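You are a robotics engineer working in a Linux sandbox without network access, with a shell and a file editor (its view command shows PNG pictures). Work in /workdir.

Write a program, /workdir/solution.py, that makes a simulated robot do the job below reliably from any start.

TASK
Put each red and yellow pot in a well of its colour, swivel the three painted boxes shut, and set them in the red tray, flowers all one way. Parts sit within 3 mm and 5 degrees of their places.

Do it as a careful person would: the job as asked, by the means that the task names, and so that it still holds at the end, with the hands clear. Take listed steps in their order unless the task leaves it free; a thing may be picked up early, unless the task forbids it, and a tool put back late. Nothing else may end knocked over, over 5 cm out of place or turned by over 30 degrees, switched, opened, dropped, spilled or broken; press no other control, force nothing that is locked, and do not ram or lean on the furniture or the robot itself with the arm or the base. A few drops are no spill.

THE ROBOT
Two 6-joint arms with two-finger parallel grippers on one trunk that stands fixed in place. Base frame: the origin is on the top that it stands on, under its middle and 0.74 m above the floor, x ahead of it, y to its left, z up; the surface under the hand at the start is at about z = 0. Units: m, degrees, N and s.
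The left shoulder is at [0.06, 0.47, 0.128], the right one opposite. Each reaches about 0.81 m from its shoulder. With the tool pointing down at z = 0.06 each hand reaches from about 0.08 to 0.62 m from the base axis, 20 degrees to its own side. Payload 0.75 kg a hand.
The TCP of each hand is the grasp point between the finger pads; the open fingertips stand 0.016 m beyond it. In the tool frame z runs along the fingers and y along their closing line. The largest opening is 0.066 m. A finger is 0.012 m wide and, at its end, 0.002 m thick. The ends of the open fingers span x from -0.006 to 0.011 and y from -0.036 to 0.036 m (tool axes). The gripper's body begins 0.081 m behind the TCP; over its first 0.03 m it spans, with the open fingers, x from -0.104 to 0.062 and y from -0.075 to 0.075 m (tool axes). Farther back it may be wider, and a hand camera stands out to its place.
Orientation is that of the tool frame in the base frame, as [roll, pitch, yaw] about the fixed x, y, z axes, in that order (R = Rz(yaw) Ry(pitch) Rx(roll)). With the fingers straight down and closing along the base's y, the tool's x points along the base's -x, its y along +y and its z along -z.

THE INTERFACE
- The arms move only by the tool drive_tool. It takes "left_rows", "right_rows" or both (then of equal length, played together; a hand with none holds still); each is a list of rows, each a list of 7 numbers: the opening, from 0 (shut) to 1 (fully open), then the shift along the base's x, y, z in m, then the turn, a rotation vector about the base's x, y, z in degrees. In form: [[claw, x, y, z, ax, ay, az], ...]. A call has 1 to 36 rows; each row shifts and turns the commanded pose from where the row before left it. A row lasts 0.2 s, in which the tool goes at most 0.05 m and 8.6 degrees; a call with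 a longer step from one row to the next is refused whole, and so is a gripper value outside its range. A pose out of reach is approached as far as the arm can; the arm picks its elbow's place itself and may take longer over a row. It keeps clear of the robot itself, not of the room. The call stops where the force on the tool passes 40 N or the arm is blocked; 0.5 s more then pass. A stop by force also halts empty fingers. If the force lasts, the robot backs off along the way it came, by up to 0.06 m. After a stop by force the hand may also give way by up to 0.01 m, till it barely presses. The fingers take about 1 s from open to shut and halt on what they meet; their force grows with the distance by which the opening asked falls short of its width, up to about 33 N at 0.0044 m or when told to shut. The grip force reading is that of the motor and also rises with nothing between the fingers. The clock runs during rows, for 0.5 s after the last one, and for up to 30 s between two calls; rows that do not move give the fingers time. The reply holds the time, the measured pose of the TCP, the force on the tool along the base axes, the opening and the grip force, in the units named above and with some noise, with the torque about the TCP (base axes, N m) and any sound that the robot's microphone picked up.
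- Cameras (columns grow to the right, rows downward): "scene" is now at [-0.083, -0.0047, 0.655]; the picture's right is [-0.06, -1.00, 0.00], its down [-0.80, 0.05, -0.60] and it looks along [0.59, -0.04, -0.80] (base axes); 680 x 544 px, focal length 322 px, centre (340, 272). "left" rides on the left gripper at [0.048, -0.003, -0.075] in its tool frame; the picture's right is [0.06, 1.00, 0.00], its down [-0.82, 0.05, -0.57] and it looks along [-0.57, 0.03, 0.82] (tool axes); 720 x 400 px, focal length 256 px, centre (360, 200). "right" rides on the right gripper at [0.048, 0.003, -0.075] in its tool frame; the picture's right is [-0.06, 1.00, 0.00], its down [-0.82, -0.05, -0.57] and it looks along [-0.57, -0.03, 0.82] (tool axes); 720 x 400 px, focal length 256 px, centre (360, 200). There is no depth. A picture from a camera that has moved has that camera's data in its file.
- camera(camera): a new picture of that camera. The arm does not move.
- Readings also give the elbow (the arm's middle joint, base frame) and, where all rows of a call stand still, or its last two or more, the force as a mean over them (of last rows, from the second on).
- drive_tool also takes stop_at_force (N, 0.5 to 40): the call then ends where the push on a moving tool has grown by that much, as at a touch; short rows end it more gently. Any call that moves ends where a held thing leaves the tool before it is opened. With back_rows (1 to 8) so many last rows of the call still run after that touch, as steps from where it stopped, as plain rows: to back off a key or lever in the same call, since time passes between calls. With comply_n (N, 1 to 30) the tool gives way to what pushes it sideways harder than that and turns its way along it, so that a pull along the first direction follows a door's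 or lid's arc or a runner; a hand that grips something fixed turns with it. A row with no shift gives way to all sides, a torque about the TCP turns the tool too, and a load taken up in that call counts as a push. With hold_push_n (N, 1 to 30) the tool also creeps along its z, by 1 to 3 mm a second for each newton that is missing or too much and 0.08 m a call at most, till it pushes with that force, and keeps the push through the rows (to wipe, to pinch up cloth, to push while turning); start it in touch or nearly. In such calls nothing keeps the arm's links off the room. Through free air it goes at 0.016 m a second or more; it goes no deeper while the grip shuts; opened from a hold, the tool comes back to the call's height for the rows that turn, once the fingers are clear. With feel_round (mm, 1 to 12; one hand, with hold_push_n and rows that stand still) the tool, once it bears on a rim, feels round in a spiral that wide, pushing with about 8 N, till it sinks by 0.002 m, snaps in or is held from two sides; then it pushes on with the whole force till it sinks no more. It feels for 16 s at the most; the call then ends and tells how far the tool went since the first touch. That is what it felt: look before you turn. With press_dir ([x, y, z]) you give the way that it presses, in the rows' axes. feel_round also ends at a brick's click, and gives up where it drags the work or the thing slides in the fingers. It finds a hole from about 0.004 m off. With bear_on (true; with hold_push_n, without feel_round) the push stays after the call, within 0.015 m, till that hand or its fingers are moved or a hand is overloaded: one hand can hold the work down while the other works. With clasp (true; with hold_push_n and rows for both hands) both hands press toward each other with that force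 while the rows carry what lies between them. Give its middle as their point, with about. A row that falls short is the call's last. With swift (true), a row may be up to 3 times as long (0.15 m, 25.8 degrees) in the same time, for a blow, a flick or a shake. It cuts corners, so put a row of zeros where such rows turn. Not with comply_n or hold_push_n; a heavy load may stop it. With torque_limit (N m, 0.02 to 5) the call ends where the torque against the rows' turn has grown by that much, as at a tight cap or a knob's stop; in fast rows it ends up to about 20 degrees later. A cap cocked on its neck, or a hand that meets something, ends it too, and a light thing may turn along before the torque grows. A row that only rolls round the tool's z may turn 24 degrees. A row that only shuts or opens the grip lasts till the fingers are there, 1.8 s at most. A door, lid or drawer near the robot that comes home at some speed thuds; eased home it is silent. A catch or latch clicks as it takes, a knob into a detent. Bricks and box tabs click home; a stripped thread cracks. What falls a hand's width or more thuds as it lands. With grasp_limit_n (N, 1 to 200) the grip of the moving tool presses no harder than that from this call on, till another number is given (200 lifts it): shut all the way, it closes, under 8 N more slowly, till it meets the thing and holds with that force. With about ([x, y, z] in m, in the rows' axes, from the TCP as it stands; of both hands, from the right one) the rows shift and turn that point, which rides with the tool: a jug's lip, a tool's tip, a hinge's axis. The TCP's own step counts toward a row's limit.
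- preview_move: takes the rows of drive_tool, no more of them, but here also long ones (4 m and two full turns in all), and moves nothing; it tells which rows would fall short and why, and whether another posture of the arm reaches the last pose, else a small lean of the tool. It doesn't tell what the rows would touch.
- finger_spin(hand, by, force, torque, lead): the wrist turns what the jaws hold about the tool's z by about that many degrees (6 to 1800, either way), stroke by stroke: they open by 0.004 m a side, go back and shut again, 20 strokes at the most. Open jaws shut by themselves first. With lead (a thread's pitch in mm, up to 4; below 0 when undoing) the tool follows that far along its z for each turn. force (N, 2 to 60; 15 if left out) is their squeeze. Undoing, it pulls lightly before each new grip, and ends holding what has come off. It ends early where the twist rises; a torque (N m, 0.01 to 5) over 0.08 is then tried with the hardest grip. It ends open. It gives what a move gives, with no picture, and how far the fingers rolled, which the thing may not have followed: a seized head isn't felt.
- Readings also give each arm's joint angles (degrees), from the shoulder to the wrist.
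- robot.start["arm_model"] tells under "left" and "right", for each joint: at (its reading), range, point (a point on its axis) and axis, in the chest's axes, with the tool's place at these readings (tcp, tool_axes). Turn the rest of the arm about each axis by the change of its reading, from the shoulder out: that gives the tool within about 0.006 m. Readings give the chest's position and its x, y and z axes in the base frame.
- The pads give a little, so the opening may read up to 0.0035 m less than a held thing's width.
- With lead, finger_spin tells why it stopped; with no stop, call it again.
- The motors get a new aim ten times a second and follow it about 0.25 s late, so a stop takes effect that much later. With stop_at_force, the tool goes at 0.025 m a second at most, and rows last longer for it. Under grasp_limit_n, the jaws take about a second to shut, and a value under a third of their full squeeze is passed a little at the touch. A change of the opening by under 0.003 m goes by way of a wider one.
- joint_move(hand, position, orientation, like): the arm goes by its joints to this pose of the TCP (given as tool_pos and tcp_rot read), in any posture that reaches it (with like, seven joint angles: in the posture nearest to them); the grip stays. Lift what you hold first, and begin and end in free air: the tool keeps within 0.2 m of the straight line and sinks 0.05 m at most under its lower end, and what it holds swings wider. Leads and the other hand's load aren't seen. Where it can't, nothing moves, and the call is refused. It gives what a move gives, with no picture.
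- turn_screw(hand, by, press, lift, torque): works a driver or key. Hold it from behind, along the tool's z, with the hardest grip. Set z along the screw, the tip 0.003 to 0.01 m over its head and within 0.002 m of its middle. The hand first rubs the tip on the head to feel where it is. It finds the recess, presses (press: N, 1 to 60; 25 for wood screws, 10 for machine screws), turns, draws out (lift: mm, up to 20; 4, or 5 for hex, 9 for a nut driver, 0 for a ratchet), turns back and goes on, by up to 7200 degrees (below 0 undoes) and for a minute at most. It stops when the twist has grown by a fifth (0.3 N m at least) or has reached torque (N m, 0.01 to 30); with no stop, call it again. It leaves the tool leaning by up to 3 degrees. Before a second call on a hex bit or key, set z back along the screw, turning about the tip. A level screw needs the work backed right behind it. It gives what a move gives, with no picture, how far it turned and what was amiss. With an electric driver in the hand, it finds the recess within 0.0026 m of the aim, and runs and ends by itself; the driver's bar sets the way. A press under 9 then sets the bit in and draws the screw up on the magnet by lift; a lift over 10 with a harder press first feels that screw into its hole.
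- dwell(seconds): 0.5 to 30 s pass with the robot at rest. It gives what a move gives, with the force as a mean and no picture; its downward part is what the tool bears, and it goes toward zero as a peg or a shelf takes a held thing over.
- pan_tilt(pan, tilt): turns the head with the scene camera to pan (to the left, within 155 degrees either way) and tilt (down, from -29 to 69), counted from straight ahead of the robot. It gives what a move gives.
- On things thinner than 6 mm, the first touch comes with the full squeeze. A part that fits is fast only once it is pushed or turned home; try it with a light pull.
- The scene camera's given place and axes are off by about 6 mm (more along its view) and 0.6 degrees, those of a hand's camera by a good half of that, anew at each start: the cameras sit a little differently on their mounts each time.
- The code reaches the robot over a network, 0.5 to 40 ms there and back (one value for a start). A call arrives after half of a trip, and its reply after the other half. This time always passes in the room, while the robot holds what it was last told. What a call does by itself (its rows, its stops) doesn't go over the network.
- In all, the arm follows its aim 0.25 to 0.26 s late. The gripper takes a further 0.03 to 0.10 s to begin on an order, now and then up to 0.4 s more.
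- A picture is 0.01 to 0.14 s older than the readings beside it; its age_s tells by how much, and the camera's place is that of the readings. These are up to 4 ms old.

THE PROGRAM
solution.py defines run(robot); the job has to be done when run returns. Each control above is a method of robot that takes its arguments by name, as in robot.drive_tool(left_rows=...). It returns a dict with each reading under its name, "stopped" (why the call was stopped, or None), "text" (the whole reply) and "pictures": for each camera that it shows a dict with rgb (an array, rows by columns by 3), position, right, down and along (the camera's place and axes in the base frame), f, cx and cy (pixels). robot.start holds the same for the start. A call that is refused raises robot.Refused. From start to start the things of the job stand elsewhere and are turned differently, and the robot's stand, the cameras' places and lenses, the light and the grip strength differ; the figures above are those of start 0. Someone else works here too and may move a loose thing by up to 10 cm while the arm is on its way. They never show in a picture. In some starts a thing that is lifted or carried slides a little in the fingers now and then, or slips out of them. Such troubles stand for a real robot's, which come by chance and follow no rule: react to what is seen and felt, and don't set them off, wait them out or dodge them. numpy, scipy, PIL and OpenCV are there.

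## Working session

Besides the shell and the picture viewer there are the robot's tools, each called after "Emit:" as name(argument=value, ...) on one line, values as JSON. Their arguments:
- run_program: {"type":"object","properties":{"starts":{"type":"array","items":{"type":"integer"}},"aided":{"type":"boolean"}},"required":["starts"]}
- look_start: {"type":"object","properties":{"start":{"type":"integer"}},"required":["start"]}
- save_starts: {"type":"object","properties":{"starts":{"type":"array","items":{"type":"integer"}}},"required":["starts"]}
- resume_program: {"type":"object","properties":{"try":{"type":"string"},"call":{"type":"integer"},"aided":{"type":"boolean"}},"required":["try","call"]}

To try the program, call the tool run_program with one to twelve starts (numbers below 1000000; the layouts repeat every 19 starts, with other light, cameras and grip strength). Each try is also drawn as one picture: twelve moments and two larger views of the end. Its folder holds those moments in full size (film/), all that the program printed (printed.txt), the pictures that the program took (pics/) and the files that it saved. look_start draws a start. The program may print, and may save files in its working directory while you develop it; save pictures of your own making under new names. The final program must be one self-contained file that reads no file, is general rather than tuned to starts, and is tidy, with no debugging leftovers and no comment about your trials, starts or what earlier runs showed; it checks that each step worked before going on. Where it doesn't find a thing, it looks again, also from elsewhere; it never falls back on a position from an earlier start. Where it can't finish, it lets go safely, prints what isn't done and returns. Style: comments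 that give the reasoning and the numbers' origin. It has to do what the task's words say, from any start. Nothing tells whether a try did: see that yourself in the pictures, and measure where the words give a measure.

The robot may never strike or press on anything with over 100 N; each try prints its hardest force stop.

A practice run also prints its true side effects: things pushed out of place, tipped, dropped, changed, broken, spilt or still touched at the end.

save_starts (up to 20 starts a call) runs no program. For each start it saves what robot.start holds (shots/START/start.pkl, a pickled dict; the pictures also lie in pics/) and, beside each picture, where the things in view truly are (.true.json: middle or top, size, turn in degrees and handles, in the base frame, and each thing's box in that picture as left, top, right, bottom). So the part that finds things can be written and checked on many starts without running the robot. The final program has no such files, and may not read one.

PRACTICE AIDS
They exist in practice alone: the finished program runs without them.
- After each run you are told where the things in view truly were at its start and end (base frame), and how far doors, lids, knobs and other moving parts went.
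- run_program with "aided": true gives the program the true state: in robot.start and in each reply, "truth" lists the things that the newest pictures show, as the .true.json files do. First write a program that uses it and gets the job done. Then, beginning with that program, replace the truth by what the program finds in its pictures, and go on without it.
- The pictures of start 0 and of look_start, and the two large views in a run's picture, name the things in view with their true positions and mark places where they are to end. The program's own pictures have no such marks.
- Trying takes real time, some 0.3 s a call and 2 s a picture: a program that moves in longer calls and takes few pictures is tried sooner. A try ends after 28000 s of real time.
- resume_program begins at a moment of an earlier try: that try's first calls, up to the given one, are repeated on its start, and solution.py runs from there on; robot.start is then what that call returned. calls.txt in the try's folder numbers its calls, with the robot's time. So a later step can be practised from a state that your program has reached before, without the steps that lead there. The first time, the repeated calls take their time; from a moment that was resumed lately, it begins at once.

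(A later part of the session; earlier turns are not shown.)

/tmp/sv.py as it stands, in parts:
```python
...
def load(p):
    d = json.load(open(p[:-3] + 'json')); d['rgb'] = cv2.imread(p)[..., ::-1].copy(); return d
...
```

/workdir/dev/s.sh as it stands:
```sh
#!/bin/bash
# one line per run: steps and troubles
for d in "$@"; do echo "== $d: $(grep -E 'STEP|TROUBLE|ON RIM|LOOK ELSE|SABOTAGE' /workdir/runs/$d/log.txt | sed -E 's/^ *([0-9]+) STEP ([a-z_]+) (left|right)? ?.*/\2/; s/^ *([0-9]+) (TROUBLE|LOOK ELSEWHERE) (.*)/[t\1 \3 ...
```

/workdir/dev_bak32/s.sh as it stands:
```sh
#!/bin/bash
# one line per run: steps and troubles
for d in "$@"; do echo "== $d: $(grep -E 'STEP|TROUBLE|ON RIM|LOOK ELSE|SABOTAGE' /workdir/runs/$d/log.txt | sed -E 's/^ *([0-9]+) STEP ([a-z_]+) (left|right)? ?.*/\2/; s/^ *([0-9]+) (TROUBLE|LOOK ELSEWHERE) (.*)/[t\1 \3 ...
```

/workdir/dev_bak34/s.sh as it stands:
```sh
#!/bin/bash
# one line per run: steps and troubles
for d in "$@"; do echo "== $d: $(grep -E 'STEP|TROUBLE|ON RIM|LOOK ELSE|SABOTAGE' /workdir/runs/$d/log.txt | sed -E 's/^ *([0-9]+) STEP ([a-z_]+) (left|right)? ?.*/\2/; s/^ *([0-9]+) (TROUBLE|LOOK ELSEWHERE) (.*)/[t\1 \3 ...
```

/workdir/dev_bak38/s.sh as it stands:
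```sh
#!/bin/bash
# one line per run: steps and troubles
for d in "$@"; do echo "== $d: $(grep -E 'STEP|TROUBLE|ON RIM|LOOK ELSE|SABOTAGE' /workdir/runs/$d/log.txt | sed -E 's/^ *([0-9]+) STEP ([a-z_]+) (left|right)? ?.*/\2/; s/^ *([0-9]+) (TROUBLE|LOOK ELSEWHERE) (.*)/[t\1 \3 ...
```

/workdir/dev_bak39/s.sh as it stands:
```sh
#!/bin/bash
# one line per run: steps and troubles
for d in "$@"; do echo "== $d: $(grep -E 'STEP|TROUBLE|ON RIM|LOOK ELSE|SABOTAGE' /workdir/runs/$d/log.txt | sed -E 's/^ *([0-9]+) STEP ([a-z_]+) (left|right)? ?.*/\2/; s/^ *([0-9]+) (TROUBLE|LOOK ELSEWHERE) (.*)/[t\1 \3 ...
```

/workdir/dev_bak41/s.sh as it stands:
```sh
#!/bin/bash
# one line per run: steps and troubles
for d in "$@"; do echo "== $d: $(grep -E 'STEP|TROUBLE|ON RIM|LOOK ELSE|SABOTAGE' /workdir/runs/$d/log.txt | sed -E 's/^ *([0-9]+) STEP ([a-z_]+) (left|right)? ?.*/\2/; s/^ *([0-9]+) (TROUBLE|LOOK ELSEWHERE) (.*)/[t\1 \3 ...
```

Emit:
run_program(starts=[4045,4046,4047,4048,4049,4050,4051,4052,4053,4059])

```text
start 4045: the program ran to its end; ended at 565 s after 269 calls; force stops 0; side effects: none; picture: runs/043_start4045/film.png
truly, at the start (base frame, m): red gift tray middle [0.39, 0.184, 0.008], turned -75.0 degrees; painted pine box middle [0.227, 0.449, 0.013], turned 127.0 degrees; yellow pot middle [0.214, 0.09, 0.009], turned -62.0 degrees; red pot middle [0.416, -0.07, 0.009], turned 60.0 degrees; painted pine box middle [0.453, 0.414, 0.013], turned 64.0 degrees; yellow pot middle [0.401, 0.026, 0.009], turned 176.0 degrees; red pot middle [0.088, -0.036, 0.009], turned 107.0 degrees; painted pine box middle [0.259, -0.039, 0.013], turned 103.0 degrees; yellow pot middle [0.374, -0.258, 0.009], turned 50.0 degrees; red pot middle [0.296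, -0.19, 0.009], turned 161.0 degrees; painted swivel lid middle [0.276, -0.125, 0.03], turned to 130.0 degrees (shut 0.0, open 135.0); painted swivel lid middle [0.412, 0.335, 0.03], turned to 130.0 degrees (shut 0.0, open 135.0); painted swivel lid middle [0.278, 0.377, 0.03], turned to 130.0 degrees (shut 0.0, open 135.0); gift set leaflet middle [0.607, 0.032, 0.133], turned -94.0 degrees; brass top nut middle [0.298, -0.33, 0.023], turned -90.0 degrees; green bead middle [0.293, -0.405, 0.028], turned -90.0 degrees
truly, at the end (base frame, m): red gift tray middle [0.39, 0.185, 0.008], turned -75.0 degrees; painted pine box middle [0.39, 0.184, 0.017], turned -165.0 degrees; painted pine box middle [0.501, 0.454, 0.013], turned 29.0 degrees; painted pine box middle [0.364, 0.236, 0.035], turned -165.0 degrees; green bead middle [0.293, -0.405, 0.028], turned -90.0 degrees; red bead middle [0.293, -0.485, 0.02], turned -90.0 degrees; brass top nut middle [0.298, -0.33, 0.023], turned -90.0 degrees; short lamp arm middle [0.388, -0.415, 0.012], turned -88.0 degrees; marble lamp base middle [0.338, -0.65, 0.084], turned -90.0 degrees; painted swivel lid middle [0.362, 0.253, 0.038], turned to 4.9 degrees (shut 0.0, open 135.0); long lamp arm middle [0.463, -0.425, 0.012], turned -88.0 degrees; painted swivel lid middle [0.501, 0.454, 0.03], turned to -0.0 degrees (shut 0.0, open 135.0); painted swivel lid middle [0.39, 0.184, 0.034], turned to 0.9 degrees (shut 0.0, open 135.0); lamp tree leaflet middle [0.635, -0.65, 0.133], turned -90.0 degrees
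truly, parts that move: painted swivel lid turns from 0 (shut) to 135 (open) degrees: 130 at the start, 130 to 130 on the way, 130 at the end; painted swivel lid turns from 0 (shut) to 135 (open) degrees: 130 at the start, 130 to 130 on the way, 130 at the end; painted swivel lid turns from 0 (shut) to 135 (open) degrees: 130 at the start, 130 to 130 on the way, 130 at the end; painted swivel lid turns from 0 (shut) to 135 (open) degrees: 130 at the start, 130 to 130 on the way, 130 at the end; painted swivel lid turns from 0 (shut) to 135 (open) degrees: 130 at the start, 130 to 130 on the way, 130 at the end; painted swivel lid turns from 0 (shut) to 135 (open) degrees: 130.2 at the start, 130.2 to 130.2 on the way, 130.2 at the end; painted swivel lid turns from 0 (shut) to 135 (open) degrees: -0 at the start, -0 to -0 on the way, -0 at the end; painted swivel lid turns from 0 (shut) to 135 (open) degrees: 130.1 at the start, 130.1 to 130.1 on the way, 130.1 at the end
Setback: the yellow pot is not where it was
Setback: the box slipped out of the left hand
Not done: 2 box(es) not in the tray

start 4046: the program ran to its end; ended at 609 s after 329 calls; force stops 0; side effects: none; picture: runs/043_start4046/film.png
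truly, at the start (base frame, m): red gift tray middle [0.19, 0.031, 0.008], turned 61.0 degrees; painted pine box middle [0.181, 0.226, 0.013], turned -47.0 degrees; yellow pot middle [0.153, -0.253, 0.009], turned -133.0 degrees; red pot middle [0.275, -0.254, 0.009], turned -119.0 degrees; painted pine box middle [0.33, 0.325, 0.013], turned 93.0 degrees; yellow pot middle [0.227, -0.154, 0.009], turned -12.0 degrees; red pot middle [0.405, 0.052, 0.009], turned 92.0 degrees; painted pine box middle [0.358, -0.159, 0.013], turned 105.0 degrees; yellow pot middle [0.094, -0.211, 0.009], turned 167.0 degrees; red pot middle [0.354, -0.379, 0.009], turned -141.0 degrees; painted swivel lid middle [0.378, -0.246, 0.03], turned to 130.0 degrees (shut 0.0, open 135.0); painted swivel lid middle [0.331, 0.236, 0.03], turned to 130.0 degrees (shut 0.0, open 135.0); gift set leaflet middle [0.568, -0.08, 0.133], turned -87.0 degrees; painted swivel lid middle [0.122, 0.292, 0.03], turned to 130.0 degrees (shut 0.0, open 135.0); brass top nut middle [0.248, -0.43, 0.023], turned -90.0 degrees; short lamp arm middle [0.338, -0.515, 0.012], turned -88.0 degrees
truly, at the end (base frame, m): red gift tray middle [0.19, 0.03, 0.008], turned 62.0 degrees; painted pine box middle [0.19, 0.028, 0.017], turned -28.0 degrees; painted pine box middle [0.158, -0.031, 0.017], turned -29.0 degrees; painted pine box middle [0.222, 0.088, 0.017], turned -28.0 degrees; green bead middle [0.243, -0.505, 0.028], turned -90.0 degrees; brass top nut middle [0.248, -0.43, 0.023], turned -90.0 degrees; short lamp arm middle [0.338, -0.515, 0.012], turned -88.0 degrees; red bead middle [0.243, -0.585, 0.02], turned -90.0 degrees; long lamp arm middle [0.413, -0.525, 0.012], turned -88.0 degrees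; marble lamp base middle [0.288, -0.75, 0.084], turned -90.0 degrees
truly, parts that move: painted swivel lid turns from 0 (shut) to 135 (open) degrees: 130 at the start, 130 to 130 on the way, 130 at the end; painted swivel lid turns from 0 (shut) to 135 (open) degrees: 130 at the start, 130 to 130 on the way, 130 at the end; painted swivel lid turns from 0 (shut) to 135 (open) degrees: 130 at the start, 130 to 130 on the way, 130 at the end; painted swivel lid turns from 0 (shut) to 135 (open) degrees: 130 at the start, -0 to 130 on the way, -0 at the end; painted swivel lid turns from 0 (shut) to 135 (open) degrees: 133.3 at the start, 133.3 to 133.3 on the way, 133.3 at the end; painted swivel lid turns from 0 (shut) to 135 (open) degrees: 130 at the start, 130 to 130 on the way, 130 at the end; painted swivel lid turns from 0 (shut) to 135 (open) degrees: 133.4 at the start, 133.4 to 133.4 on the way, 133.4 at the end; painted swivel lid turns from 0 (shut) to 135 (open) degrees: -0 at the start, -0 to -0 on the way, -0 at the end
Setback: the box is not where it was
Setback: the box slipped out of the left hand
Done.

start 4047: the program ran to its end; ended at 797 s after 431 calls; force stops 0; side effects: none; picture: runs/043_start4047/film.png
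truly, at the start (base frame, m): red gift tray middle [0.321, -0.085, 0.008], turned -119.0 degrees; painted pine box middle [0.268, 0.161, 0.013], turned -129.0 degrees; yellow pot middle [0.116, 0.043, 0.009], turned 46.0 degrees; red pot middle [0.509, -0.279, 0.009], turned -60.0 degrees; painted pine box middle [0.476, 0.279, 0.013], turned -54.0 degrees; yellow pot middle [0.136, -0.166, 0.009], turned 91.0 degrees; red pot middle [0.478, -0.083, 0.009], turned 12.0 degrees; painted pine box middle [0.424, -0.309, 0.013], turned -97.0 degrees; yellow pot middle [0.199, -0.25, 0.009], turned 160.0 degrees; red pot middle [0.342, -0.298, 0.009], turned -63.0 degrees; painted swivel lid middle [0.436, -0.222, 0.03], turned to 130.0 degrees (shut 0.0, open 135.0); painted swivel lid middle [0.326, 0.228, 0.03], turned to 130.0 degrees (shut 0.0, open 135.0); gift set leaflet middle [0.621, -0.007, 0.133], turned -89.0 degrees; painted swivel lid middle [0.426, 0.352, 0.03], turned to 130.0 degrees (shut 0.0, open 135.0); brass top nut middle [0.298, -0.43, 0.023], turned -90.0 degrees; green bead middle [0.293, -0.505, 0.028], turned -90.0 degrees
truly, at the end (base frame, m): red gift tray middle [0.322, -0.087, 0.008], turned -119.0 degrees; painted pine box middle [0.356, -0.029, 0.017], turned 151.0 degrees; painted pine box middle [0.322, -0.087, 0.017], turned 151.0 degrees; painted pine box middle [0.29, -0.146, 0.017], turned 151.0 degrees; green bead middle [0.293, -0.505, 0.028], turned -90.0 degrees; brass top nut middle [0.298, -0.43, 0.023], turned -90.0 degrees; red bead middle [0.293, -0.585, 0.02], turned -90.0 degrees; short lamp arm middle [0.388, -0.515, 0.012], turned -88.0 degrees; long lamp arm middle [0.463, -0.525, 0.012], turned -88.0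 degrees; marble lamp base middle [0.338, -0.75, 0.084], turned -90.0 degrees; painted swivel lid middle [0.29, -0.146, 0.034], turned to 0.1 degrees (shut 0.0, open 135.0); painted swivel lid middle [0.322, -0.087, 0.034], turned to 0.0 degrees (shut 0.0, open 135.0)
truly, parts that move: painted swivel lid turns from 0 (shut) to 135 (open) degrees: 130 at the start, 0 to 130 on the way, 0 at the end; painted swivel lid turns from 0 (shut) to 135 (open) degrees: 130 at the start, 130 to 130 on the way, 130 at the end; painted swivel lid turns from 0 (shut) to 135 (open) degrees: 130 at the start, 130 to 130 on the way, 130 at the end; painted swivel lid turns from 0 (shut) to 135 (open) degrees: 130 at the start, -0 to 130 on the way, 129.9 at the end; painted swivel lid turns from 0 (shut) to 135 (open) degrees: 129.9 at the start, 129.9 to 129.9 on the way, 129.9 at the end; painted swivel lid turns from 0 (shut) to 135 (open) degrees: 0.3 at the start, 0.3 to 0.3 on the way, 0.3 at the end; painted swivel lid turns from 0 (shut) to 135 (open) degrees: 2.6 at the start, 2.6 to 2.6 on the way, 2.6 at the end; painted swivel lid turns from 0 (shut) to 135 (open) degrees: -0 at the start, -0 to -0 on the way, -0 at the end
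Setback: the red pot is not where it was
Setback: a box is not seen to lie shut and flat in its pocket, its flower the right way
Setback: the box slipped out of the right hand
Setback: a box is not seen to lie shut and flat in its pocket, its flower the right way
Setback: a box is not seen to lie shut and flat in its pocket, its flower the right way
Setback: a box is not seen to lie shut and flat in its pocket, its flower the right way
Done.

start 4048: the program ran to its end; ended at 658 s after 352 calls; force stops 0; side effects: none; picture: runs/043_start4048/film.png
truly, at the start (base frame, m): red gift tray middle [0.35, 0.225, 0.008], turned -91.0 degrees; painted pine box middle [0.084, 0.176, 0.013], turned -71.0 degrees; yellow pot middle [0.11, -0.266, 0.009], turned 53.0 degrees; red pot middle [0.372, -0.001, 0.009], turned 60.0 degrees; painted pine box middle [0.208, 0.329, 0.013], turned -118.0 degrees; yellow pot middle [0.2, 0.123, 0.009], turned -24.0 degrees; red pot middle [0.148, -0.008, 0.009], turned -137.0 degrees; painted pine box middle [0.377, -0.23, 0.013], turned 155.0 degrees; yellow pot middle [0.177, -0.113, 0.009], turned 99.0 degrees; red pot middle [0.275, -0.158, 0.009], turned -102.0 degrees; painted swivel lid middle [0.457, -0.269, 0.03], turned to 130.0 degrees (shut 0.0, open 135.0); painted swivel lid middle [0.252, 0.406, 0.03], turned to 130.0 degrees (shut 0.0, open 135.0); gift set leaflet middle [0.559, 0.141, 0.133], turned -91.0 degrees; brass top nut middle [0.248, -0.33, 0.023], turned -90.0 degrees; painted swivel lid middle [0.058, 0.26, 0.03], turned to 130.0 degrees (shut 0.0, open 135.0); green bead middle [0.243, -0.405, 0.028], turned -90.0 degrees
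truly, at the end (base frame, m): red gift tray middle [0.366, 0.228, 0.008], turned -86.0 degrees; painted pine box middle [0.366, 0.229, 0.017], turned -176.0 degrees; painted pine box middle [0.37, 0.161, 0.017], turned -176.0 degrees; painted pine box middle [0.362, 0.295, 0.017], turned -176.0 degrees; red bead middle [0.243, -0.485, 0.02], turned -90.0 degrees; green bead middle [0.243, -0.405, 0.028], turned -90.0 degrees; short lamp arm middle [0.338, -0.415, 0.012], turned -88.0 degrees; brass top nut middle [0.248, -0.33, 0.023], turned -90.0 degrees; long lamp arm middle [0.413, -0.425, 0.012], turned -88.0 degrees; marble lamp base middle [0.288, -0.65, 0.084], turned -90.0 degrees; painted swivel lid middle [0.362, 0.295, 0.034], turned to 0.1 degrees (shut 0.0, open 135.0); painted swivel lid middle [0.366, 0.229, 0.034], turned to 0.3 degrees (shut 0.0, open 135.0); painted swivel lid middle [0.37, 0.161, 0.034], turned to 0.1 degrees (shut 0.0, open 135.0); lamp tree leaflet middle [0.585, -0.65, 0.133], turned -90.0 degrees
truly, parts that move: painted swivel lid turns from 0 (shut) to 135 (open) degrees: 130 at the start, 130 to 130 on the way, 130 at the end; painted swivel lid turns from 0 (shut) to 135 (open) degrees: 130 at the start, 130 to 130 on the way, 130 at the end; painted swivel lid turns from 0 (shut) to 135 (open) degrees: 130 at the start, 130 to 130 on the way, 130 at the end; painted swivel lid turns from 0 (shut) to 135 (open) degrees: 130 at the start, 130 to 130 on the way, 130 at the end; painted swivel lid turns from 0 (shut) to 135 (open) degrees: 130 at the start, 130 to 130 on the way, 130 at the end; painted swivel lid turns from 0 (shut) to 135 (open) degrees: 130 at the start, 130 to 130 on the way, 130 at the end; painted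 swivel lid turns from 0 (shut) to 135 (open) degrees: 0 at the start, 0 to 0 on the way, 0 at the end; painted swivel lid turns from 0 (shut) to 135 (open) degrees: 130 at the start, 130 to 130 on the way, 130 at the end
Setback: the box slipped out of the left hand
Setback: the box slipped out of the left hand
Done.

start 4049: the program ran to its end; ended at 704 s after 393 calls; force stops 0; side effects: none; picture: runs/043_start4049/film.png
truly, at the start (base frame, m): red gift tray middle [0.307, 0.034, 0.008], turned -90.0 degrees; painted pine box middle [0.179, 0.211, 0.013], turned -92.0 degrees; yellow pot middle [0.227, -0.363, 0.009], turned -24.0 degrees; red pot middle [0.313, -0.132, 0.009], turned -106.0 degrees; painted pine box middle [0.489, 0.29, 0.013], turned -135.0 degrees; yellow pot middle [0.185, -0.02, 0.009], turned 177.0 degrees; red pot middle [0.413, -0.021, 0.009], turned 57.0 degrees; painted pine box middle [0.158, -0.284, 0.013], turned 6.0 degrees; yellow pot middle [0.089, -0.089, 0.009], turned 69.0 degrees; red pot middle [0.374, -0.315, 0.009], turned 28.0 degrees; gift set leaflet middle [0.559, -0.012, 0.133], turned -89.0 degrees; painted swivel lid middle [0.185, 0.3, 0.03], turned to 130.0 degrees (shut 0.0, open 135.0); brass top nut middle [0.248, -0.43, 0.023], turned -90.0 degrees; painted swivel lid middle [0.069, -0.29, 0.03], turned to 130.0 degrees (shut 0.0, open 135.0); painted swivel lid middle [0.553, 0.35, 0.03], turned to 130.0 degrees (shut 0.0, open 135.0); short lamp arm middle [0.338, -0.515, 0.012], turned -88.0 degrees
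truly, at the end (base frame, m): red gift tray middle [0.307, 0.034, 0.008], turned -90.0 degrees; painted pine box middle [0.307, 0.035, 0.017], turned -180.0 degrees; painted pine box middle [0.308, 0.101, 0.017], turned -180.0 degrees; painted pine box middle [0.307, -0.034, 0.017], turned -180.0 degrees; green bead middle [0.243, -0.505, 0.028], turned -90.0 degrees; brass top nut middle [0.248, -0.43, 0.023], turned -90.0 degrees; red bead middle [0.243, -0.585, 0.02], turned -90.0 degrees; short lamp arm middle [0.338, -0.515, 0.012], turned -88.0 degrees; long lamp arm middle [0.413, -0.525, 0.012], turned -88.0 degrees; marble lamp base middle [0.288, -0.75, 0.084], turned -90.0 degrees; painted swivel lid middle [0.308, 0.101, 0.034], turned to 0.0 degrees (shut 0.0, open 135.0)
truly, parts that move: painted swivel lid turns from 0 (shut) to 135 (open) degrees: 130 at the start, 130 to 130 on the way, 130 at the end; painted swivel lid turns from 0 (shut) to 135 (open) degrees: 130 at the start, 130 to 130 on the way, 130 at the end; painted swivel lid turns from 0 (shut) to 135 (open) degrees: 130 at the start, 130 to 130 on the way, 130 at the end; painted swivel lid turns from 0 (shut) to 135 (open) degrees: 130 at the start, -0 to 130 on the way, 0 at the end; painted swivel lid turns from 0 (shut) to 135 (open) degrees: 130 at the start, 130 to 130 on the way, 130 at the end; painted swivel lid turns from 0 (shut) to 135 (open) degrees: 130 at the start, 130 to 130 on the way, 130 at the end; painted swivel lid turns from 0 (shut) to 135 (open) degrees: 130 at the start, 130 to 130 on the way, 130 at the end; painted swivel lid turns from 0 (shut) to 135 (open) degrees: -0 at the start, -0 to -0 on the way, -0 at the end
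Setback: the box slipped out of the left hand
Setback: the box slipped out of the left hand
Setback: a box is not seen to lie shut and flat in its pocket, its flower the right way
Setback: the box does not enter its pocket
Done.

start 4050: the program ran to its end; ended at 564 s after 294 calls; force stops 0; side effects: none; picture: runs/043_start4050/film.png
truly, at the start (base frame, m): red gift tray middle [0.322, 0.072, 0.008], turned -79.0 degrees; painted pine box middle [0.142, 0.178, 0.013], turned 20.0 degrees; yellow pot middle [0.491, 0.111, 0.009], turned -1.0 degrees; red pot middle [0.381, -0.271, 0.009], turned -11.0 degrees; painted pine box middle [0.338, 0.307, 0.013], turned 89.0 degrees; yellow pot middle [0.469, 0.039, 0.009], turned -31.0 degrees; red pot middle [0.472, -0.056, 0.009], turned -58.0 degrees; painted pine box middle [0.124, -0.148, 0.013], turned 55.0 degrees; yellow pot middle [0.142, 0.05, 0.009], turned -96.0 degrees; red pot middle [0.217, -0.153, 0.009], turned -128.0 degrees; painted swivel lid middle [0.334, 0.218, 0.03], turned to 130.0 degrees (shut 0.0, open 135.0); gift set leaflet middle [0.633, 0.063, 0.133], turned -91.0 degrees; painted swivel lid middle [0.072, -0.219, 0.03], turned to 130.0 degrees (shut 0.0, open 135.0); brass top nut middle [0.298, -0.38, 0.023], turned -90.0 degrees; painted swivel lid middle [0.058, 0.15, 0.03], turned to 130.0 degrees (shut 0.0, open 135.0); green bead middle [0.293, -0.455, 0.028], turned -90.0 degrees
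truly, at the end (base frame, m): red gift tray middle [0.322, 0.071, 0.008], turned -79.0 degrees; painted pine box middle [0.323, 0.072, 0.017], turned -169.0 degrees; painted pine box middle [0.309, 0.137, 0.017], turned -169.0 degrees; painted pine box middle [0.336, 0.005, 0.017], turned -168.0 degrees; green bead middle [0.293, -0.455, 0.028], turned -90.0 degrees; red bead middle [0.293, -0.535, 0.02], turned -90.0 degrees; brass top nut middle [0.298, -0.38, 0.023], turned -90.0 degrees; short lamp arm middle [0.388, -0.465, 0.012], turned -88.0 degrees; long lamp arm middle [0.463, -0.475, 0.012], turned -88.0 degrees; marble lamp base middle [0.338, -0.7, 0.084], turned -90.0 degrees; painted swivel lid middle [0.309, 0.137, 0.034], turned to 0.5 degrees (shut 0.0, open 135.0)
truly, parts that move: painted swivel lid turns from 0 (shut) to 135 (open) degrees: 130 at the start, 130 to 130 on the way, 130 at the end; painted swivel lid turns from 0 (shut) to 135 (open) degrees: 130 at the start, 130 to 130 on the way, 130 at the end; painted swivel lid turns from 0 (shut) to 135 (open) degrees: 130 at the start, 130 to 130 on the way, 130 at the end; painted swivel lid turns from 0 (shut) to 135 (open) degrees: 130 at the start, 0.5 to 130 on the way, 0.5 at the end; painted swivel lid turns from 0 (shut) to 135 (open) degrees: 130 at the start, 130 to 130 on the way, 130 at the end; painted swivel lid turns from 0 (shut) to 135 (open) degrees: 129.8 at the start, 129.8 to 129.8 on the way, 129.8 at the end; painted swivel lid turns from 0 (shut) to 135 (open) degrees: 130.1 at the start, 130.1 to 130.1 on the way, 130.1 at the end; painted swivel lid turns from 0 (shut) to 135 (open) degrees: 129.8 at the start, 129.8 to 129.8 on the way, 129.8 at the end
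Setback: the box slipped out of the left hand
Setback: the box slipped out of the left hand
Done.

start 4051: the program ran to its end; ended at 647 s after 342 calls; force stops 0; side effects: none; picture: runs/043_start4051/film.png
truly, at the start (base frame, m): red gift tray middle [0.377, 0.123, 0.008], turned 180.0 degrees; painted pine box middle [0.215, -0.001, 0.013], turned 175.0 degrees; yellow pot middle [0.08, -0.091, 0.009], turned -46.0 degrees; red pot middle [0.216, 0.09, 0.009], turned 61.0 degrees; painted pine box middle [0.434, 0.344, 0.013], turned -34.0 degrees; yellow pot middle [0.311, 0.004, 0.009], turned 142.0 degrees; red pot middle [0.458, -0.277, 0.009], turned 110.0 degrees; painted pine box middle [0.423, -0.171, 0.013], turned -8.0 degrees; yellow pot middle [0.191, -0.272, 0.009], turned 161.0 degrees; red pot middle [0.446, 0.011, 0.009], turned -36.0 degrees; painted swivel lid middle [0.336, -0.156, 0.03], turned to 130.0 degrees (shut 0.0, open 135.0); painted swivel lid middle [0.303, -0.01, 0.03], turned to 130.0 degrees (shut 0.0, open 135.0); brass top nut middle [0.298, -0.38, 0.023], turned -90.0 degrees; green bead middle [0.293, -0.455, 0.028], turned -90.0 degrees; painted swivel lid middle [0.362, 0.396, 0.03], turned to 130.0 degrees (shut 0.0, open 135.0); short lamp arm middle [0.388, -0.465, 0.012], turned -88.0 degrees
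truly, at the end (base frame, m): red gift tray middle [0.377, 0.123, 0.008], turned 180.0 degrees; painted pine box middle [0.377, 0.123, 0.017], turned 89.0 degrees; painted pine box middle [0.309, 0.123, 0.017], turned 90.0 degrees; painted pine box middle [0.445, 0.123, 0.017], turned 90.0 degrees; green bead middle [0.293, -0.455, 0.028], turned -90.0 degrees; red bead middle [0.293, -0.535, 0.02], turned -90.0 degrees; brass top nut middle [0.298, -0.38, 0.023], turned -90.0 degrees; short lamp arm middle [0.388, -0.465, 0.012], turned -88.0 degrees; long lamp arm middle [0.463, -0.475, 0.012], turned -88.0 degrees; marble lamp base middle [0.338, -0.7, 0.084], turned -90.0 degrees; painted swivel lid middle [0.309, 0.122, 0.034], turned to 0.7 degrees (shut 0.0, open 135.0); painted swivel lid middle [0.377, 0.123, 0.034], turned to 0.0 degrees (shut 0.0, open 135.0)
truly, parts that move: painted swivel lid turns from 0 (shut) to 135 (open) degrees: 130 at the start, 130 to 130 on the way, 130 at the end; painted swivel lid turns from 0 (shut) to 135 (open) degrees: 130 at the start, 130 to 130 on the way, 130 at the end; painted swivel lid turns from 0 (shut) to 135 (open) degrees: 130 at the start, 130 to 130 on the way, 130 at the end; painted swivel lid turns from 0 (shut) to 135 (open) degrees: 130 at the start, -0 to 130 on the way, -0 at the end; painted swivel lid turns from 0 (shut) to 135 (open) degrees: 130 at the start, 130 to 130 on the way, 130 at the end; painted swivel lid turns from 0 (shut) to 135 (open) degrees: 130 at the start, 130 to 130 on the way, 130 at the end; painted swivel lid turns from 0 (shut) to 135 (open) degrees: 130 at the start, 130 to 130 on the way, 130 at the end; painted swivel lid turns from 0 (shut) to 135 (open) degrees: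 130.4 at the start, 0 to 130.4 on the way, 0 at the end
Setback: the box slipped out of the left hand
Setback: the box slipped out of the left hand
Done.

start 4052: the program ran to its end; ended at 663 s after 364 calls; force stops 0; side effects: none; picture: runs/043_start4052/film.png
truly, at the start (base frame, m): red gift tray middle [0.25, 0.123, 0.008], turned -164.0 degrees; painted pine box middle [0.236, 0.307, 0.013], turned 10.0 degrees; yellow pot middle [0.275, -0.005, 0.009], turned 83.0 degrees; red pot middle [0.114, -0.184, 0.009], turned 52.0 degrees; painted pine box middle [0.43, 0.116, 0.013], turned 78.0 degrees; yellow pot middle [0.498, -0.356, 0.009], turned 94.0 degrees; red pot middle [0.242, -0.255, 0.009], turned 176.0 degrees; painted pine box middle [0.351, -0.137, 0.013], turned -127.0 degrees; yellow pot middle [0.264, -0.122, 0.009], turned -94.0 degrees; red pot middle [0.382, -0.258, 0.009], turned 65.0 degrees; painted swivel lid middle [0.406, -0.068, 0.03], turned to 130.0 degrees (shut 0.0, open 135.0); painted swivel lid middle [0.409, 0.03, 0.03], turned to 130.0 degrees (shut 0.0, open 135.0); painted swivel lid middle [0.149, 0.294, 0.03], turned to 130.0 degrees (shut 0.0, open 135.0); gift set leaflet middle [0.606, 0.049, 0.133], turned -87.0 degrees; brass top nut middle [0.298, -0.43, 0.023], turned -90.0 degrees; green bead middle [0.293, -0.505, 0.028], turned -90.0 degrees
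truly, at the end (base frame, m): red gift tray middle [0.249, 0.125, 0.008], turned -163.0 degrees; painted pine box middle [0.247, 0.126, 0.017], turned -73.0 degrees; painted pine box middle [0.184, 0.104, 0.017], turned -73.0 degrees; painted pine box middle [0.314, 0.145, 0.017], turned -73.0 degrees; green bead middle [0.293, -0.505, 0.028], turned -90.0 degrees; brass top nut middle [0.298, -0.43, 0.023], turned -90.0 degrees; red bead middle [0.293, -0.585, 0.02], turned -90.0 degrees; short lamp arm middle [0.388, -0.515, 0.012], turned -88.0 degrees; long lamp arm middle [0.463, -0.525, 0.012], turned -88.0 degrees; marble lamp base middle [0.338, -0.75, 0.084], turned -90.0 degrees; painted swivel lid middle [0.314, 0.145, 0.034], turned to 0.2 degrees (shut 0.0, open 135.0); painted swivel lid middle [0.247, 0.126, 0.034], turned to 0.0 degrees (shut 0.0, open 135.0); painted swivel lid middle [0.184, 0.104, 0.034], turned to 0.0 degrees (shut 0.0, open 135.0)
truly, parts that move: painted swivel lid turns from 0 (shut) to 135 (open) degrees: 130 at the start, 130 to 130 on the way, 130 at the end; painted swivel lid turns from 0 (shut) to 135 (open) degrees: 130 at the start, 130 to 130 on the way, 130 at the end; painted swivel lid turns from 0 (shut) to 135 (open) degrees: 130 at the start, 130 to 130 on the way, 130 at the end; painted swivel lid turns from 0 (shut) to 135 (open) degrees: 130 at the start, 129.8 to 130 on the way, 130 at the end; painted swivel lid turns from 0 (shut) to 135 (open) degrees: 129.8 at the start, 129.8 to 129.8 on the way, 129.8 at the end; painted swivel lid turns from 0 (shut) to 135 (open) degrees: 129.8 at the start, 129.8 to 129.8 on the way, 129.8 at the end; painted swivel lid turns from 0 (shut) to 135 (open) degrees: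 130 at the start, 130 to 130 on the way, 130 at the end; painted swivel lid turns from 0 (shut) to 135 (open) degrees: 130 at the start, 130 to 130 on the way, 130 at the end
Setback: the box slipped out of the left hand
Setback: the left hand has no proper hold of the box
Done.

start 4053: the program ran to its end; ended at 636 s after 327 calls; force stops 0; side effects: none; picture: runs/043_start4053/film.png
truly, at the start (base frame, m): red gift tray middle [0.327, 0.006, 0.008], turned -89.0 degrees; painted pine box middle [0.131, 0.297, 0.013], turned 92.0 degrees; yellow pot middle [0.431, -0.054, 0.009], turned -70.0 degrees; red pot middle [0.141, -0.128, 0.009], turned 153.0 degrees; painted pine box middle [0.296, 0.204, 0.013], turned -122.0 degrees; yellow pot middle [0.536, -0.241, 0.009], turned -6.0 degrees; red pot middle [0.089, -0.199, 0.009], turned -83.0 degrees; painted pine box middle [0.147, -0.02, 0.013], turned -123.0 degrees; yellow pot middle [0.394, -0.155, 0.009], turned -148.0 degrees; red pot middle [0.283, -0.158, 0.009], turned 9.0 degrees; painted swivel lid middle [0.344, 0.278, 0.03], turned to 130.0 degrees (shut 0.0, open 135.0); painted swivel lid middle [0.198, 0.052, 0.03], turned to 130.0 degrees (shut 0.0, open 135.0); painted swivel lid middle [0.131, 0.208, 0.03], turned to 130.0 degrees (shut 0.0, open 135.0); brass top nut middle [0.248, -0.43, 0.023], turned -90.0 degrees; gift set leaflet middle [0.585, 0.02, 0.133], turned -90.0 degrees; green bead middle [0.243, -0.505, 0.028], turned -90.0 degrees
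truly, at the end (base frame, m): red gift tray middle [0.327, 0.006, 0.008], turned -89.0 degrees; painted pine box middle [0.327, 0.006, 0.017], turned -179.0 degrees; painted pine box middle [0.326, 0.073, 0.017], turned -179.0 degrees; painted pine box middle [0.329, -0.061, 0.017], turned -180.0 degrees; green bead middle [0.243, -0.505, 0.028], turned -90.0 degrees; brass top nut middle [0.248, -0.43, 0.023], turned -90.0 degrees; short lamp arm middle [0.338, -0.515, 0.012], turned -88.0 degrees; red bead middle [0.243, -0.585, 0.02], turned -90.0 degrees; long lamp arm middle [0.413, -0.525, 0.012], turned -88.0 degrees; marble lamp base middle [0.288, -0.75, 0.084], turned -90.0 degrees; lamp tree leaflet middle [0.585, -0.75, 0.133], turned -90.0 degrees
truly, parts that move: painted swivel lid turns from 0 (shut) to 135 (open) degrees: 130 at the start, 130 to 130 on the way, 130 at the end; painted swivel lid turns from 0 (shut) to 135 (open) degrees: 130 at the start, 130 to 130 on the way, 130 at the end; painted swivel lid turns from 0 (shut) to 135 (open) degrees: 130 at the start, 130 to 130 on the way, 130 at the end; painted swivel lid turns from 0 (shut) to 135 (open) degrees: 130 at the start, -0 to 130.3 on the way, 0.4 at the end; painted swivel lid turns from 0 (shut) to 135 (open) degrees: 130.3 at the start, 130.3 to 130.3 on the way, 130.3 at the end; painted swivel lid turns from 0 (shut) to 135 (open) degrees: 130.1 at the start, 130.1 to 130.1 on the way, 130.1 at the end; painted swivel lid turns from 0 (shut) to 135 (open) degrees: 9.2 at the start, 9.2 to 9.2 on the way, 9.2 at the end; painted swivel lid turns from 0 (shut) to 135 (open) degrees: -0 at the start, -0 to -0 on the way, 0 at the end
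Setback: the box slipped out of the left hand
Setback: the box slipped out of the right hand
Setback: the right hand has no proper hold of the box
Done.

start 4059: the program ran to its end; ended at 699 s after 344 calls; force stops 0; side effects: none; picture: runs/043_start4059/film.png
truly, at the start (base frame, m): red gift tray middle [0.329, 0.022, 0.008], turned -85.0 degrees; painted pine box middle [0.153, 0.19, 0.013], turned 11.0 degrees; yellow pot middle [0.454, -0.135, 0.009], turned 40.0 degrees; red pot middle [0.159, 0.1, 0.009], turned 129.0 degrees; painted pine box middle [0.378, 0.265, 0.013], turned 139.0 degrees; yellow pot middle [0.451, -0.043, 0.009], turned 152.0 degrees; red pot middle [0.189, -0.125, 0.009], turned -168.0 degrees; painted pine box middle [0.618, -0.229, 0.013], turned 139.0 degrees; yellow pot middle [0.446, -0.292, 0.009], turned 18.0 degrees; red pot middle [0.169, -0.338, 0.009], turned -34.0 degrees; painted swivel lid middle [0.443, 0.206, 0.03], turned to 130.0 degrees (shut 0.0, open 135.0); gift set leaflet middle [0.615, 0.143, 0.133], turned -95.0 degrees; brass top nut middle [0.298, -0.38, 0.023], turned -90.0 degrees; painted swivel lid middle [0.066, 0.176, 0.03], turned to 130.0 degrees (shut 0.0, open 135.0); green bead middle [0.293, -0.455, 0.028], turned -90.0 degrees; short lamp arm middle [0.388, -0.465, 0.012], turned -88.0 degrees
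truly, at the end (base frame, m): red gift tray middle [0.329, 0.025, 0.008], turned -85.0 degrees; painted pine box middle [0.324, 0.092, 0.017], turned 5.0 degrees; painted pine box middle [0.33, 0.026, 0.017], turned 5.0 degrees; painted pine box middle [0.334, -0.044, 0.017], turned 5.0 degrees; green bead middle [0.293, -0.455, 0.028], turned -90.0 degrees; red bead middle [0.293, -0.535, 0.02], turned -90.0 degrees; brass top nut middle [0.298, -0.38, 0.023], turned -90.0 degrees; short lamp arm middle [0.388, -0.465, 0.012], turned -88.0 degrees; long lamp arm middle [0.463, -0.475, 0.012], turned -88.0 degrees; marble lamp base middle [0.338, -0.7, 0.084], turned -90.0 degrees; painted swivel lid middle [0.324, 0.092, 0.034], turned to 0.0 degrees (shut 0.0, open 135.0)
truly, parts that move: painted swivel lid turns from 0 (shut) to 135 (open) degrees: 130 at the start, 130 to 130 on the way, 130 at the end; painted swivel lid turns from 0 (shut) to 135 (open) degrees: 130 at the start, 130 to 130 on the way, 130 at the end; painted swivel lid turns from 0 (shut) to 135 (open) degrees: 130 at the start, -0 to 130.2 on the way, 0 at the end; painted swivel lid turns from 0 (shut) to 135 (open) degrees: 130 at the start, 130 to 130 on the way, 130 at the end; painted swivel lid turns from 0 (shut) to 135 (open) degrees: 130 at the start, 130 to 130 on the way, 130 at the end; painted swivel lid turns from 0 (shut) to 135 (open) degrees: 130 at the start, 130 to 130 on the way, 130 at the end; painted swivel lid turns from 0 (shut) to 135 (open) degrees: 130.2 at the start, 130.2 to 130.2 on the way, 130.2 at the end; painted swivel lid turns from 0 (shut) to 135 (open) degrees: 130 at the start, 130 to 130 on the way, 130 at the end
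Setback: the yellow pot is not where it was
Setback: the box slipped out of the left hand
Setback: the box slipped out of the left hand
Setback: a box is not seen to lie shut and flat in its pocket, its flower the right way
Done.
```

```bash
cd /workdir/runs; ../dev/s.sh 043* | cut -c1-700; echo; grep -h "STEP\|TROUBLE\|SURVEY\|LOOK\|SABOT" 043_start4045/log.txt | awk '$1>400' | cut -c1-200 | head -24
```

```text
== 043_start4045: calibrate calibrate fill fill [t84 the yellow pot is not where it was ] fill fill fill fill fill shut carry_aside shut carry_aside shut seat look_over seat DROP466 [t474 the box slipped out of the left hand ] [t477 [(2, 'box(es) not in the tray')]] [t477 [(2, 'box(es) not in the tray')]] [t477 [(2, 'box(es) not in the tray')]] [t477 [(2, 'box(es) not in the tray')]] [t477 [(2, 'box(es) not in the tray')]] [t477 [(2, 'box(es) not in the tray')]] [t477 [(2, 'box(es) not in the tray')]] [t477 [(2, 'box(es) not in the tray')]] 
== 043_start4046: calibrate calibrate fill fill fill fill fill carry_aside fill shut shut shut [t349 the box is not where it was ] shut seat DROP388 RIM395 DROP402 look_over seat DROP440 [t447 the box slipped out of the left hand ] look_over seat look_over carry_aside seat RIM573 look_over 
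== 043_start4047: calibrate calibrate fill [t44 the red pot is not where it was ] fill fill fill fill fill carry_aside fill shut shut shut seat DROP393 look_over [t415 a box is not seen to lie shut and flat in its pocket, its flower seat [t438 the box slipped out of the right hand ] seat RIM476 DROP482 look_over [t502 a box is not seen to lie shut and flat in its pocket, its flower seat DROP526 look_over [t549 a box is not seen to lie shut and flat in its pocket, its flower calibrate seat RIM598 look_over [t622 a box is not seen to lie shut and flat in its pocket, its flower carry_aside shut seat look_over seat look_over seat look_over 
== 043_start4048: calibrate calibrate fill fill fill fill fill fill shut carry_aside shut carry_aside shut seat DROP376 [t383 the box slipped out of the left hand ] seat DROP400 look_over seat DROP458 [t464 the box slipped out of the left hand ] look_over seat RIM506 RIM518 RIM532 look_over carry_aside seat look_over 
== 043_start4049: calibrate calibrate fill fill fill fill fill fill shut shut carry_aside shut seat DROP348 [t355 the box slipped out of the left hand ] seat DROP372 RIM393 DROP401 [t408 the box slipped out of the left hand ] look_over [t422 a box is not seen to lie shut and flat in its pocket, its flower seat RIM457 RIM470 RIM480 RIM493 RIM502 RIM515 [t517 the box does not enter its pocket ] calibrate seat RIM569 look_over seat look_over seat look_over 
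== 043_start4050: calibrate calibrate fill fill fill fill fill fill shut shut carry_aside shut seat DROP361 [t367 the box slipped out of the left hand ] seat DROP398 look_over seat DROP435 [t443 the box slipped out of the left hand ] look_over seat look_over seat look_over 
== 043_start4051: calibrate calibrate hunt hunt carry_aside fill fill fill fill fill fill shut shut shut seat DROP398 look_over seat DROP433 [t441 the box slipped out of the left hand ] look_over seat DROP482 [t488 the box slipped out of the left hand ] look_over seat look_over carry_aside seat look_over 
== 043_start4052: calibrate calibrate fill fill fill fill fill carry_aside fill shut carry_aside shut carry_aside shut seat DROP425 look_over seat DROP481 look_over carry_aside seat DROP548 [t554 the box slipped out of the left hand ] look_over seat [t587 the left hand has no proper hold of the box ] carry_aside seat look_over 
== 043_start4053: calibrate calibrate fill fill fill fill fill carry_aside fill shut shut carry_aside shut seat DROP421 look_over seat DROP460 [t465 the box slipped out of the left hand ] look_over seat look_over seat DROP545 [t552 the box slipped out of the right hand ] look_over seat [t585 the right hand has no proper hold of the box ] seat look_over 
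== 043_start4059: calibrate calibrate draw_in fill fill fill fill fill [t247 the yellow pot is not where it was ] fill fill shut shut shut seat DROP445 [t453 the box slipped out of the left hand ] seat DROP472 RIM493 RIM506 DROP514 [t522 the box slipped out of the left hand ] look_over [t536 a box is not seen to lie shut and flat in its pocket, its flower seat look_over seat look_over seat look_over 

  410 SURVEY #73 cpu 82 b(279,-29,82,l0RYS|1.00 0.95) b(514,462,31,l0RYS|1.00 0.91) b(281,469,-159,l0RYS|1.00 0.85) t(400,186,15|0.00 0.00)
  410 STEP seat left box (281,469)->(400,186) merit 1.94 grip x14 z18 yaw 180 lean 0 open 63
  444 SURVEY #80 cpu 85 b(399,187,-165,l0RYS|1.00 0.85) b(279,-29,82,l0RYS|1.00 0.94) b(514,462,31,l0RYS|1.00 0.93) t(399,187,15|0.00 0.00)
  444 STEP look_over left 
  453 SURVEY #82 cpu 87 b(399,187,-165,l0RYST|1.00 0.85) b(279,-29,82,l0RYS|1.00 0.95) b(514,462,31,l0RYS|1.00 0.92) t(399,187,15|0.00 0.00)
  453 STEP seat left box (279,-29)->(382,252) merit 1.08 grip x14 z18 yaw 180 lean 0 open 63
  466 SABOTAGE box 18 23
  474 TROUBLE the box slipped out of the left hand 
  477 SURVEY #86 cpu 98 b(399,186,-165,l0RYST|1.00 0.85) b(514,462,31,l0RYS|1.00 0.93) t(399,186,15|0.00 0.00)
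  477 LOOK ELSEWHERE [(2, 'box(es) not in the tray')]
  477 SURVEY #87 cpu 109 b(401,187,-165,l0RYST|1.00 0.85) b(515,462,30,l0RYS|1.00 0.95) t(401,187,15|0.00 0.00)
  477 LOOK ELSEWHERE [(2, 'box(es) not in the tray')]
  477 SURVEY #88 cpu 119 b(399,185,-165,l0RYST|1.00 0.85) b(513,460,31,l0RYS|1.00 0.83) t(399,185,15|0.00 0.00)
  477 LOOK ELSEWHERE [(2, 'box(es) not in the tray')]
  477 SURVEY #89 cpu 130 b(399,186,-165,l0RYST|1.00 0.85) b(513,462,31,l0RYS|1.00 0.91) t(399,186,15|0.00 0.00)
  477 LOOK ELSEWHERE [(2, 'box(es) not in the tray')]
  477 SURVEY #90 cpu 140 b(400,186,-165,l0RYST|1.00 0.85) b(514,462,31,l0RYS|1.00 0.90) t(400,186,15|0.00 0.00)
  477 LOOK ELSEWHERE [(2, 'box(es) not in the tray')]
  477 SURVEY #91 cpu 149 b(401,187,-165,l0RYST|1.00 0.85) b(515,462,31,l0RYS|0.99 0.95) t(401,187,15|0.00 0.00)
  477 LOOK ELSEWHERE [(2, 'box(es) not in the tray')]
  477 SURVEY #92 cpu 158 b(399,185,-165,l0RYST|1.00 0.85) b(513,460,31,l0RYS|0.99 0.90) t(399,185,15|0.00 0.00)
  477 LOOK ELSEWHERE [(2, 'box(es) not in the tray')]
  477 SURVEY #93 cpu 167 b(399,186,-165,l0RYST|1.00 0.85) b(512,461,31,l0RYS|1.00 0.92) t(399,186,15|0.00 0.00)
  477 LOOK ELSEWHERE [(2, 'box(es) not in the tray')]
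```

```bash
cd /workdir/runs; grep -h "STEP\|TROUBLE\|SURVEY\|LOOK\|SABOT\|seat check\|corners" 043_start4047/log.txt | awk '$1>340' | cut -c1-190 | head -70
```

```text
  344 SURVEY #67 cpu 50 b(426,-313,-100,l129RY|0.95 0.72) b(269,162,-146,l0RYS|1.00 0.97) b(478,268,-73,l0RYS|0.99 0.96) t(330,-89,-29|0.00 0.00)
  344 STEP shut [ 426.1 -312.8] right 2.76 0.0
  374 SURVEY #71 cpu 53 b(414,-316,-117,l0RYS|1.00 1.00) b(269,162,-146,l0RYS|1.00 0.97) b(478,268,-74,l0RYS|0.99 0.98) t(330,-88,-29|0.00 0.00)
  374 STEP seat right box (414,-316)->(330,-88) merit 1.91 grip x14 z18 yaw 180 lean 0 open 63
  393 SABOTAGE box 19 25
  401 corners [2.6 3.6 4.3 3.4]
  409 SURVEY #78 cpu 56 b(331,-86,151,l1RYS|1.00 1.00) b(478,268,-73,l0RYS|1.00 0.99) b(269,162,-146,l0RYS|1.00 0.98) t(331,-86,-29|0.00 0.00)
  409 STEP look_over right 
  415 seat check [15.5  8.6 16.7 23.7] [-3.6 -1.9 16.1] share 0.86 lid -1.0
  415 TROUBLE a box is not seen to lie shut and flat in its pocket, its flower the right way 
  419 SURVEY #80 cpu 58 b(331,-86,151,l1RYS|1.00 1.00) b(269,162,-146,l0RYS|1.00 0.99) b(478,268,-74,l0RYS|1.00 0.97) t(331,-86,-29|0.00 0.00)
  419 STEP seat right box (331,-86)->(331,-86) merit 1.86 grip x-14 z18 yaw 0 lean 0 open 63
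  438 TROUBLE the box slipped out of the right hand 
  445 SURVEY #84 cpu 61 b(269,162,-146,l0RYS|1.00 0.98) b(478,268,-74,l0RYS|0.99 0.99) b(343,-91,152,l0RYS|0.84 0.86) t(331,-86,-29|0.00 0.00)
  445 STEP seat left box (343,-91)->(331,-86) merit 1.57 grip x14 z18 yaw 180 lean 32 open 63
  476 corners [13.9 11.7 12.3 14.4]
  482 SABOTAGE box 15 25
  487 corners [5.9 4.9 4.4 5.4]
  496 SURVEY #93 cpu 65 b(331,-86,151,l1RYS|0.84 0.86) b(269,162,-146,l0RYS|1.00 0.98) b(478,268,-73,l0RYS|0.99 0.98) t(331,-86,-29|0.00 0.00)
  496 STEP look_over right 
  502 seat check [12.8 16.8  2.9 -1.2] [-1.9  2.9  7.8] share 0.90 lid 1.4
  502 TROUBLE a box is not seen to lie shut and flat in its pocket, its flower the right way 
  506 SURVEY #95 cpu 67 b(331,-86,151,l1RYS|0.84 0.86) b(478,268,-73,l0RYS|0.99 0.99) b(269,162,-146,l0RYS|1.00 0.97) t(331,-86,-29|0.00 0.00)
  506 STEP seat left box (331,-86)->(331,-86) merit 1.57 grip x14 z18 yaw 180 lean 32 open 63
  526 SABOTAGE box 18 25
  534 corners [6.  4.5 3.6 5.1]
  543 SURVEY #102 cpu 70 b(333,-90,151,l3RYS|0.84 0.86) b(269,162,-146,l0RYS|1.00 0.98) b(478,268,-73,l0RYS|1.00 0.98) t(333,-90,-29|0.00 0.00)
  543 STEP look_over right 
  549 seat check [11.3 10.4 -1.3 -0.4] [1. 6. 5.] share 0.99 lid 2.4
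  549 TROUBLE a box is not seen to lie shut and flat in its pocket, its flower the right way 
  555 SURVEY #104 cpu 72 b(332,-90,151,l3RYS|0.84 0.86) b(478,268,-73,l0RYS|1.00 0.99) b(269,162,-146,l0RYS|1.00 0.97) t(332,-90,-29|0.00 0.00)
  555 STEP calibrate right
  570 SURVEY #107 cpu 75 b(332,-90,151,l3RYS|0.84 0.86) b(269,162,-146,l0RYS|1.00 0.98) b(478,268,-73,l0RYS|1.00 0.98) t(332,-90,-29|0.00 0.00)
  570 STEP seat right box (332,-90)->(332,-90) merit 1.59 grip x-28 z18 yaw 180 lean 0 open 66
  598 corners [10.6  2.2  1.1  9.6]
  609 corners [ 0.4  2.3  0.9 -1. ]
  616 SURVEY #116 cpu 79 b(331,-92,150,l5RYS|0.84 0.86) b(269,162,-146,l0RYS|1.00 0.98) b(478,268,-73,l0RYS|0.99 0.97) t(331,-92,-30|0.00 0.00)
  616 STEP look_over left 
  622 seat check [0.3 1.2 1.5 0.6] [-0.6  1.1  0.9] share 0.87 lid 3.6
  622 TROUBLE a box is not seen to lie shut and flat in its pocket, its flower the right way 
  628 SURVEY #118 cpu 82 b(269,162,-146,l0RYS|1.00 0.99) b(478,268,-73,l0RYS|0.99 0.97) b(331,-92,150,l3RY|0.84 0.84) t(331,-92,-30|0.00 0.00)
  628 STEP carry_aside right box (331,-92)->(244,-256) merit 1.41 grip x-28 z18 yaw 180 lean 0 open 66
  653 SURVEY #123 cpu 85 b(244,-257,150,l1RY|1.00 0.97) b(269,162,-146,l0RYS|1.00 0.97) b(478,268,-74,l0RYS|0.99 0.97) t(332,-91,-30|0.00 0.00)
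  653 STEP shut [ 244.3 -256.6] right 0.86 0.0
  661 SURVEY #125 cpu 87 b(478,268,-73,l0RYS|1.00 0.98) b(269,162,-146,l0RYS|1.00 0.98) b(244,-257,150,l0RYS|1.00 0.96) t(332,-91,-30|0.00 0.00)
  661 STEP seat right box (244,-257)->(298,-150) merit 1.58 grip x14 z18 yaw 180 lean 0 open 63
  685 corners [ 1.   1.5  0.1 -0.5]
  692 SURVEY #132 cpu 91 b(298,-152,150,l-0RYS|1.00 0.96) b(478,268,-73,l0RYS|1.00 0.99) b(269,162,-146,l0RYS|1.00 0.97) t(332,-92,-30|0.00 0.00)
  692 STEP look_over right 
  698 seat check [0.8 1.2 2.  1.6] [-0.4  1.3  1.4] share 1.00 lid 0.2
  702 SURVEY #134 cpu 92 b(298,-152,150,l-0RYST|1.00 0.96) b(478,268,-73,l0RYS|0.99 0.99) b(269,162,-146,l0RYS|1.00 0.97) t(332,-92,-30|0.00 0.00)
  702 STEP seat left box (269,162)->(365,-33) merit 1.39 grip x14 z18 yaw 180 lean 10 open 63
  729 corners [ 1.8 -0.5  0.7  2.9]
  737 SURVEY #141 cpu 95 b(297,-151,151,l-0RYST|1.00 0.96) b(364,-32,151,l0RYS|1.00 0.97) b(478,268,-73,l0RYS|0.99 0.97) t(331,-92,-29|0.00 0.00)
  737 STEP look_over right 
  743 seat check [0.4 1.  1.9 1.3] [-0.4  1.2  1.1] share 1.00 lid 0.3
  743 seat check [ 0.4  2.6  2.1 -0.1] [ 0.2 -1.4  1.2] share 0.99 lid 0.2
  748 SURVEY #143 cpu 98 b(297,-151,151,l-0RYST|1.00 0.96) b(364,-32,151,l0RYST|1.00 0.97) b(478,268,-73,l0RYS|1.00 1.00) t(331,-92,-29|0.00 0.00)
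  748 STEP seat left box (478,268)->(331,-92) merit 0.88 grip x14 z18 yaw 180 lean 20 open 63
  778 corners [ 0.6 -1.6 -1.2  1.1]
  787 SURVEY #150 cpu 100 b(297,-151,150,l-0RYST|1.00 0.96) b(364,-33,150,l0RYST|1.00 0.97) b(331,-92,150,l-1RYS|1.00 1.00) t(331,-92,-30|0.00 0.00)
  787 STEP look_over right 
  792 seat check [0.5 1.6 2.4 1.3] [-0.8  1.7  1.4] share 1.00 lid 0.4
  792 seat check [ 1.3  3.9  2.  -0.6] [-0.2 -1.2  1.7] share 0.99 lid 0.0
  792 seat check [-0.4  1.3  1.8  0.1] [-1.2 -0.2  0.7] share 0.99 lid 0.1
  797 SURVEY #152 cpu 102 b(297,-151,150,l-0RYST|1.00 0.96) b(364,-33,150,l0RYST|1.00 0.97) b(331,-92,150,l-1RYST|1.00 1.00) t(331,-92,-30|0.00 0.00)
```

```bash
cd /workdir/dev; python3 - <<'EOF'
import cv2,numpy as np,pickle
ims=[]
for n in (86,87):
    r=pickle.load(open('/workdir/runs/043_start4045/d/%03d.pkl'%n,'rb')); im=cv2.imdecode(r['png'],1)[...,::-1]
    p=r['pic']; A=np.array([p['right'],p['down'],p['along']]); s=A@(np.array([0.38,0.21,0.02])-p['position']); u=(np.array([p['cx'],p['cy']])+p['f']*s[:2]/s[2]).astype(int)
    ims.append(cv2.resize(im[u[1]-40:u[1]+40,u[0]-60:u[0]+60],None,fx=6,fy=6,interpolation=cv2.INTER_CUBIC))
cv2.imwrite('/workdir/v/a.png',np.hstack(ims))
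EOF
```

```text
(no output)
```

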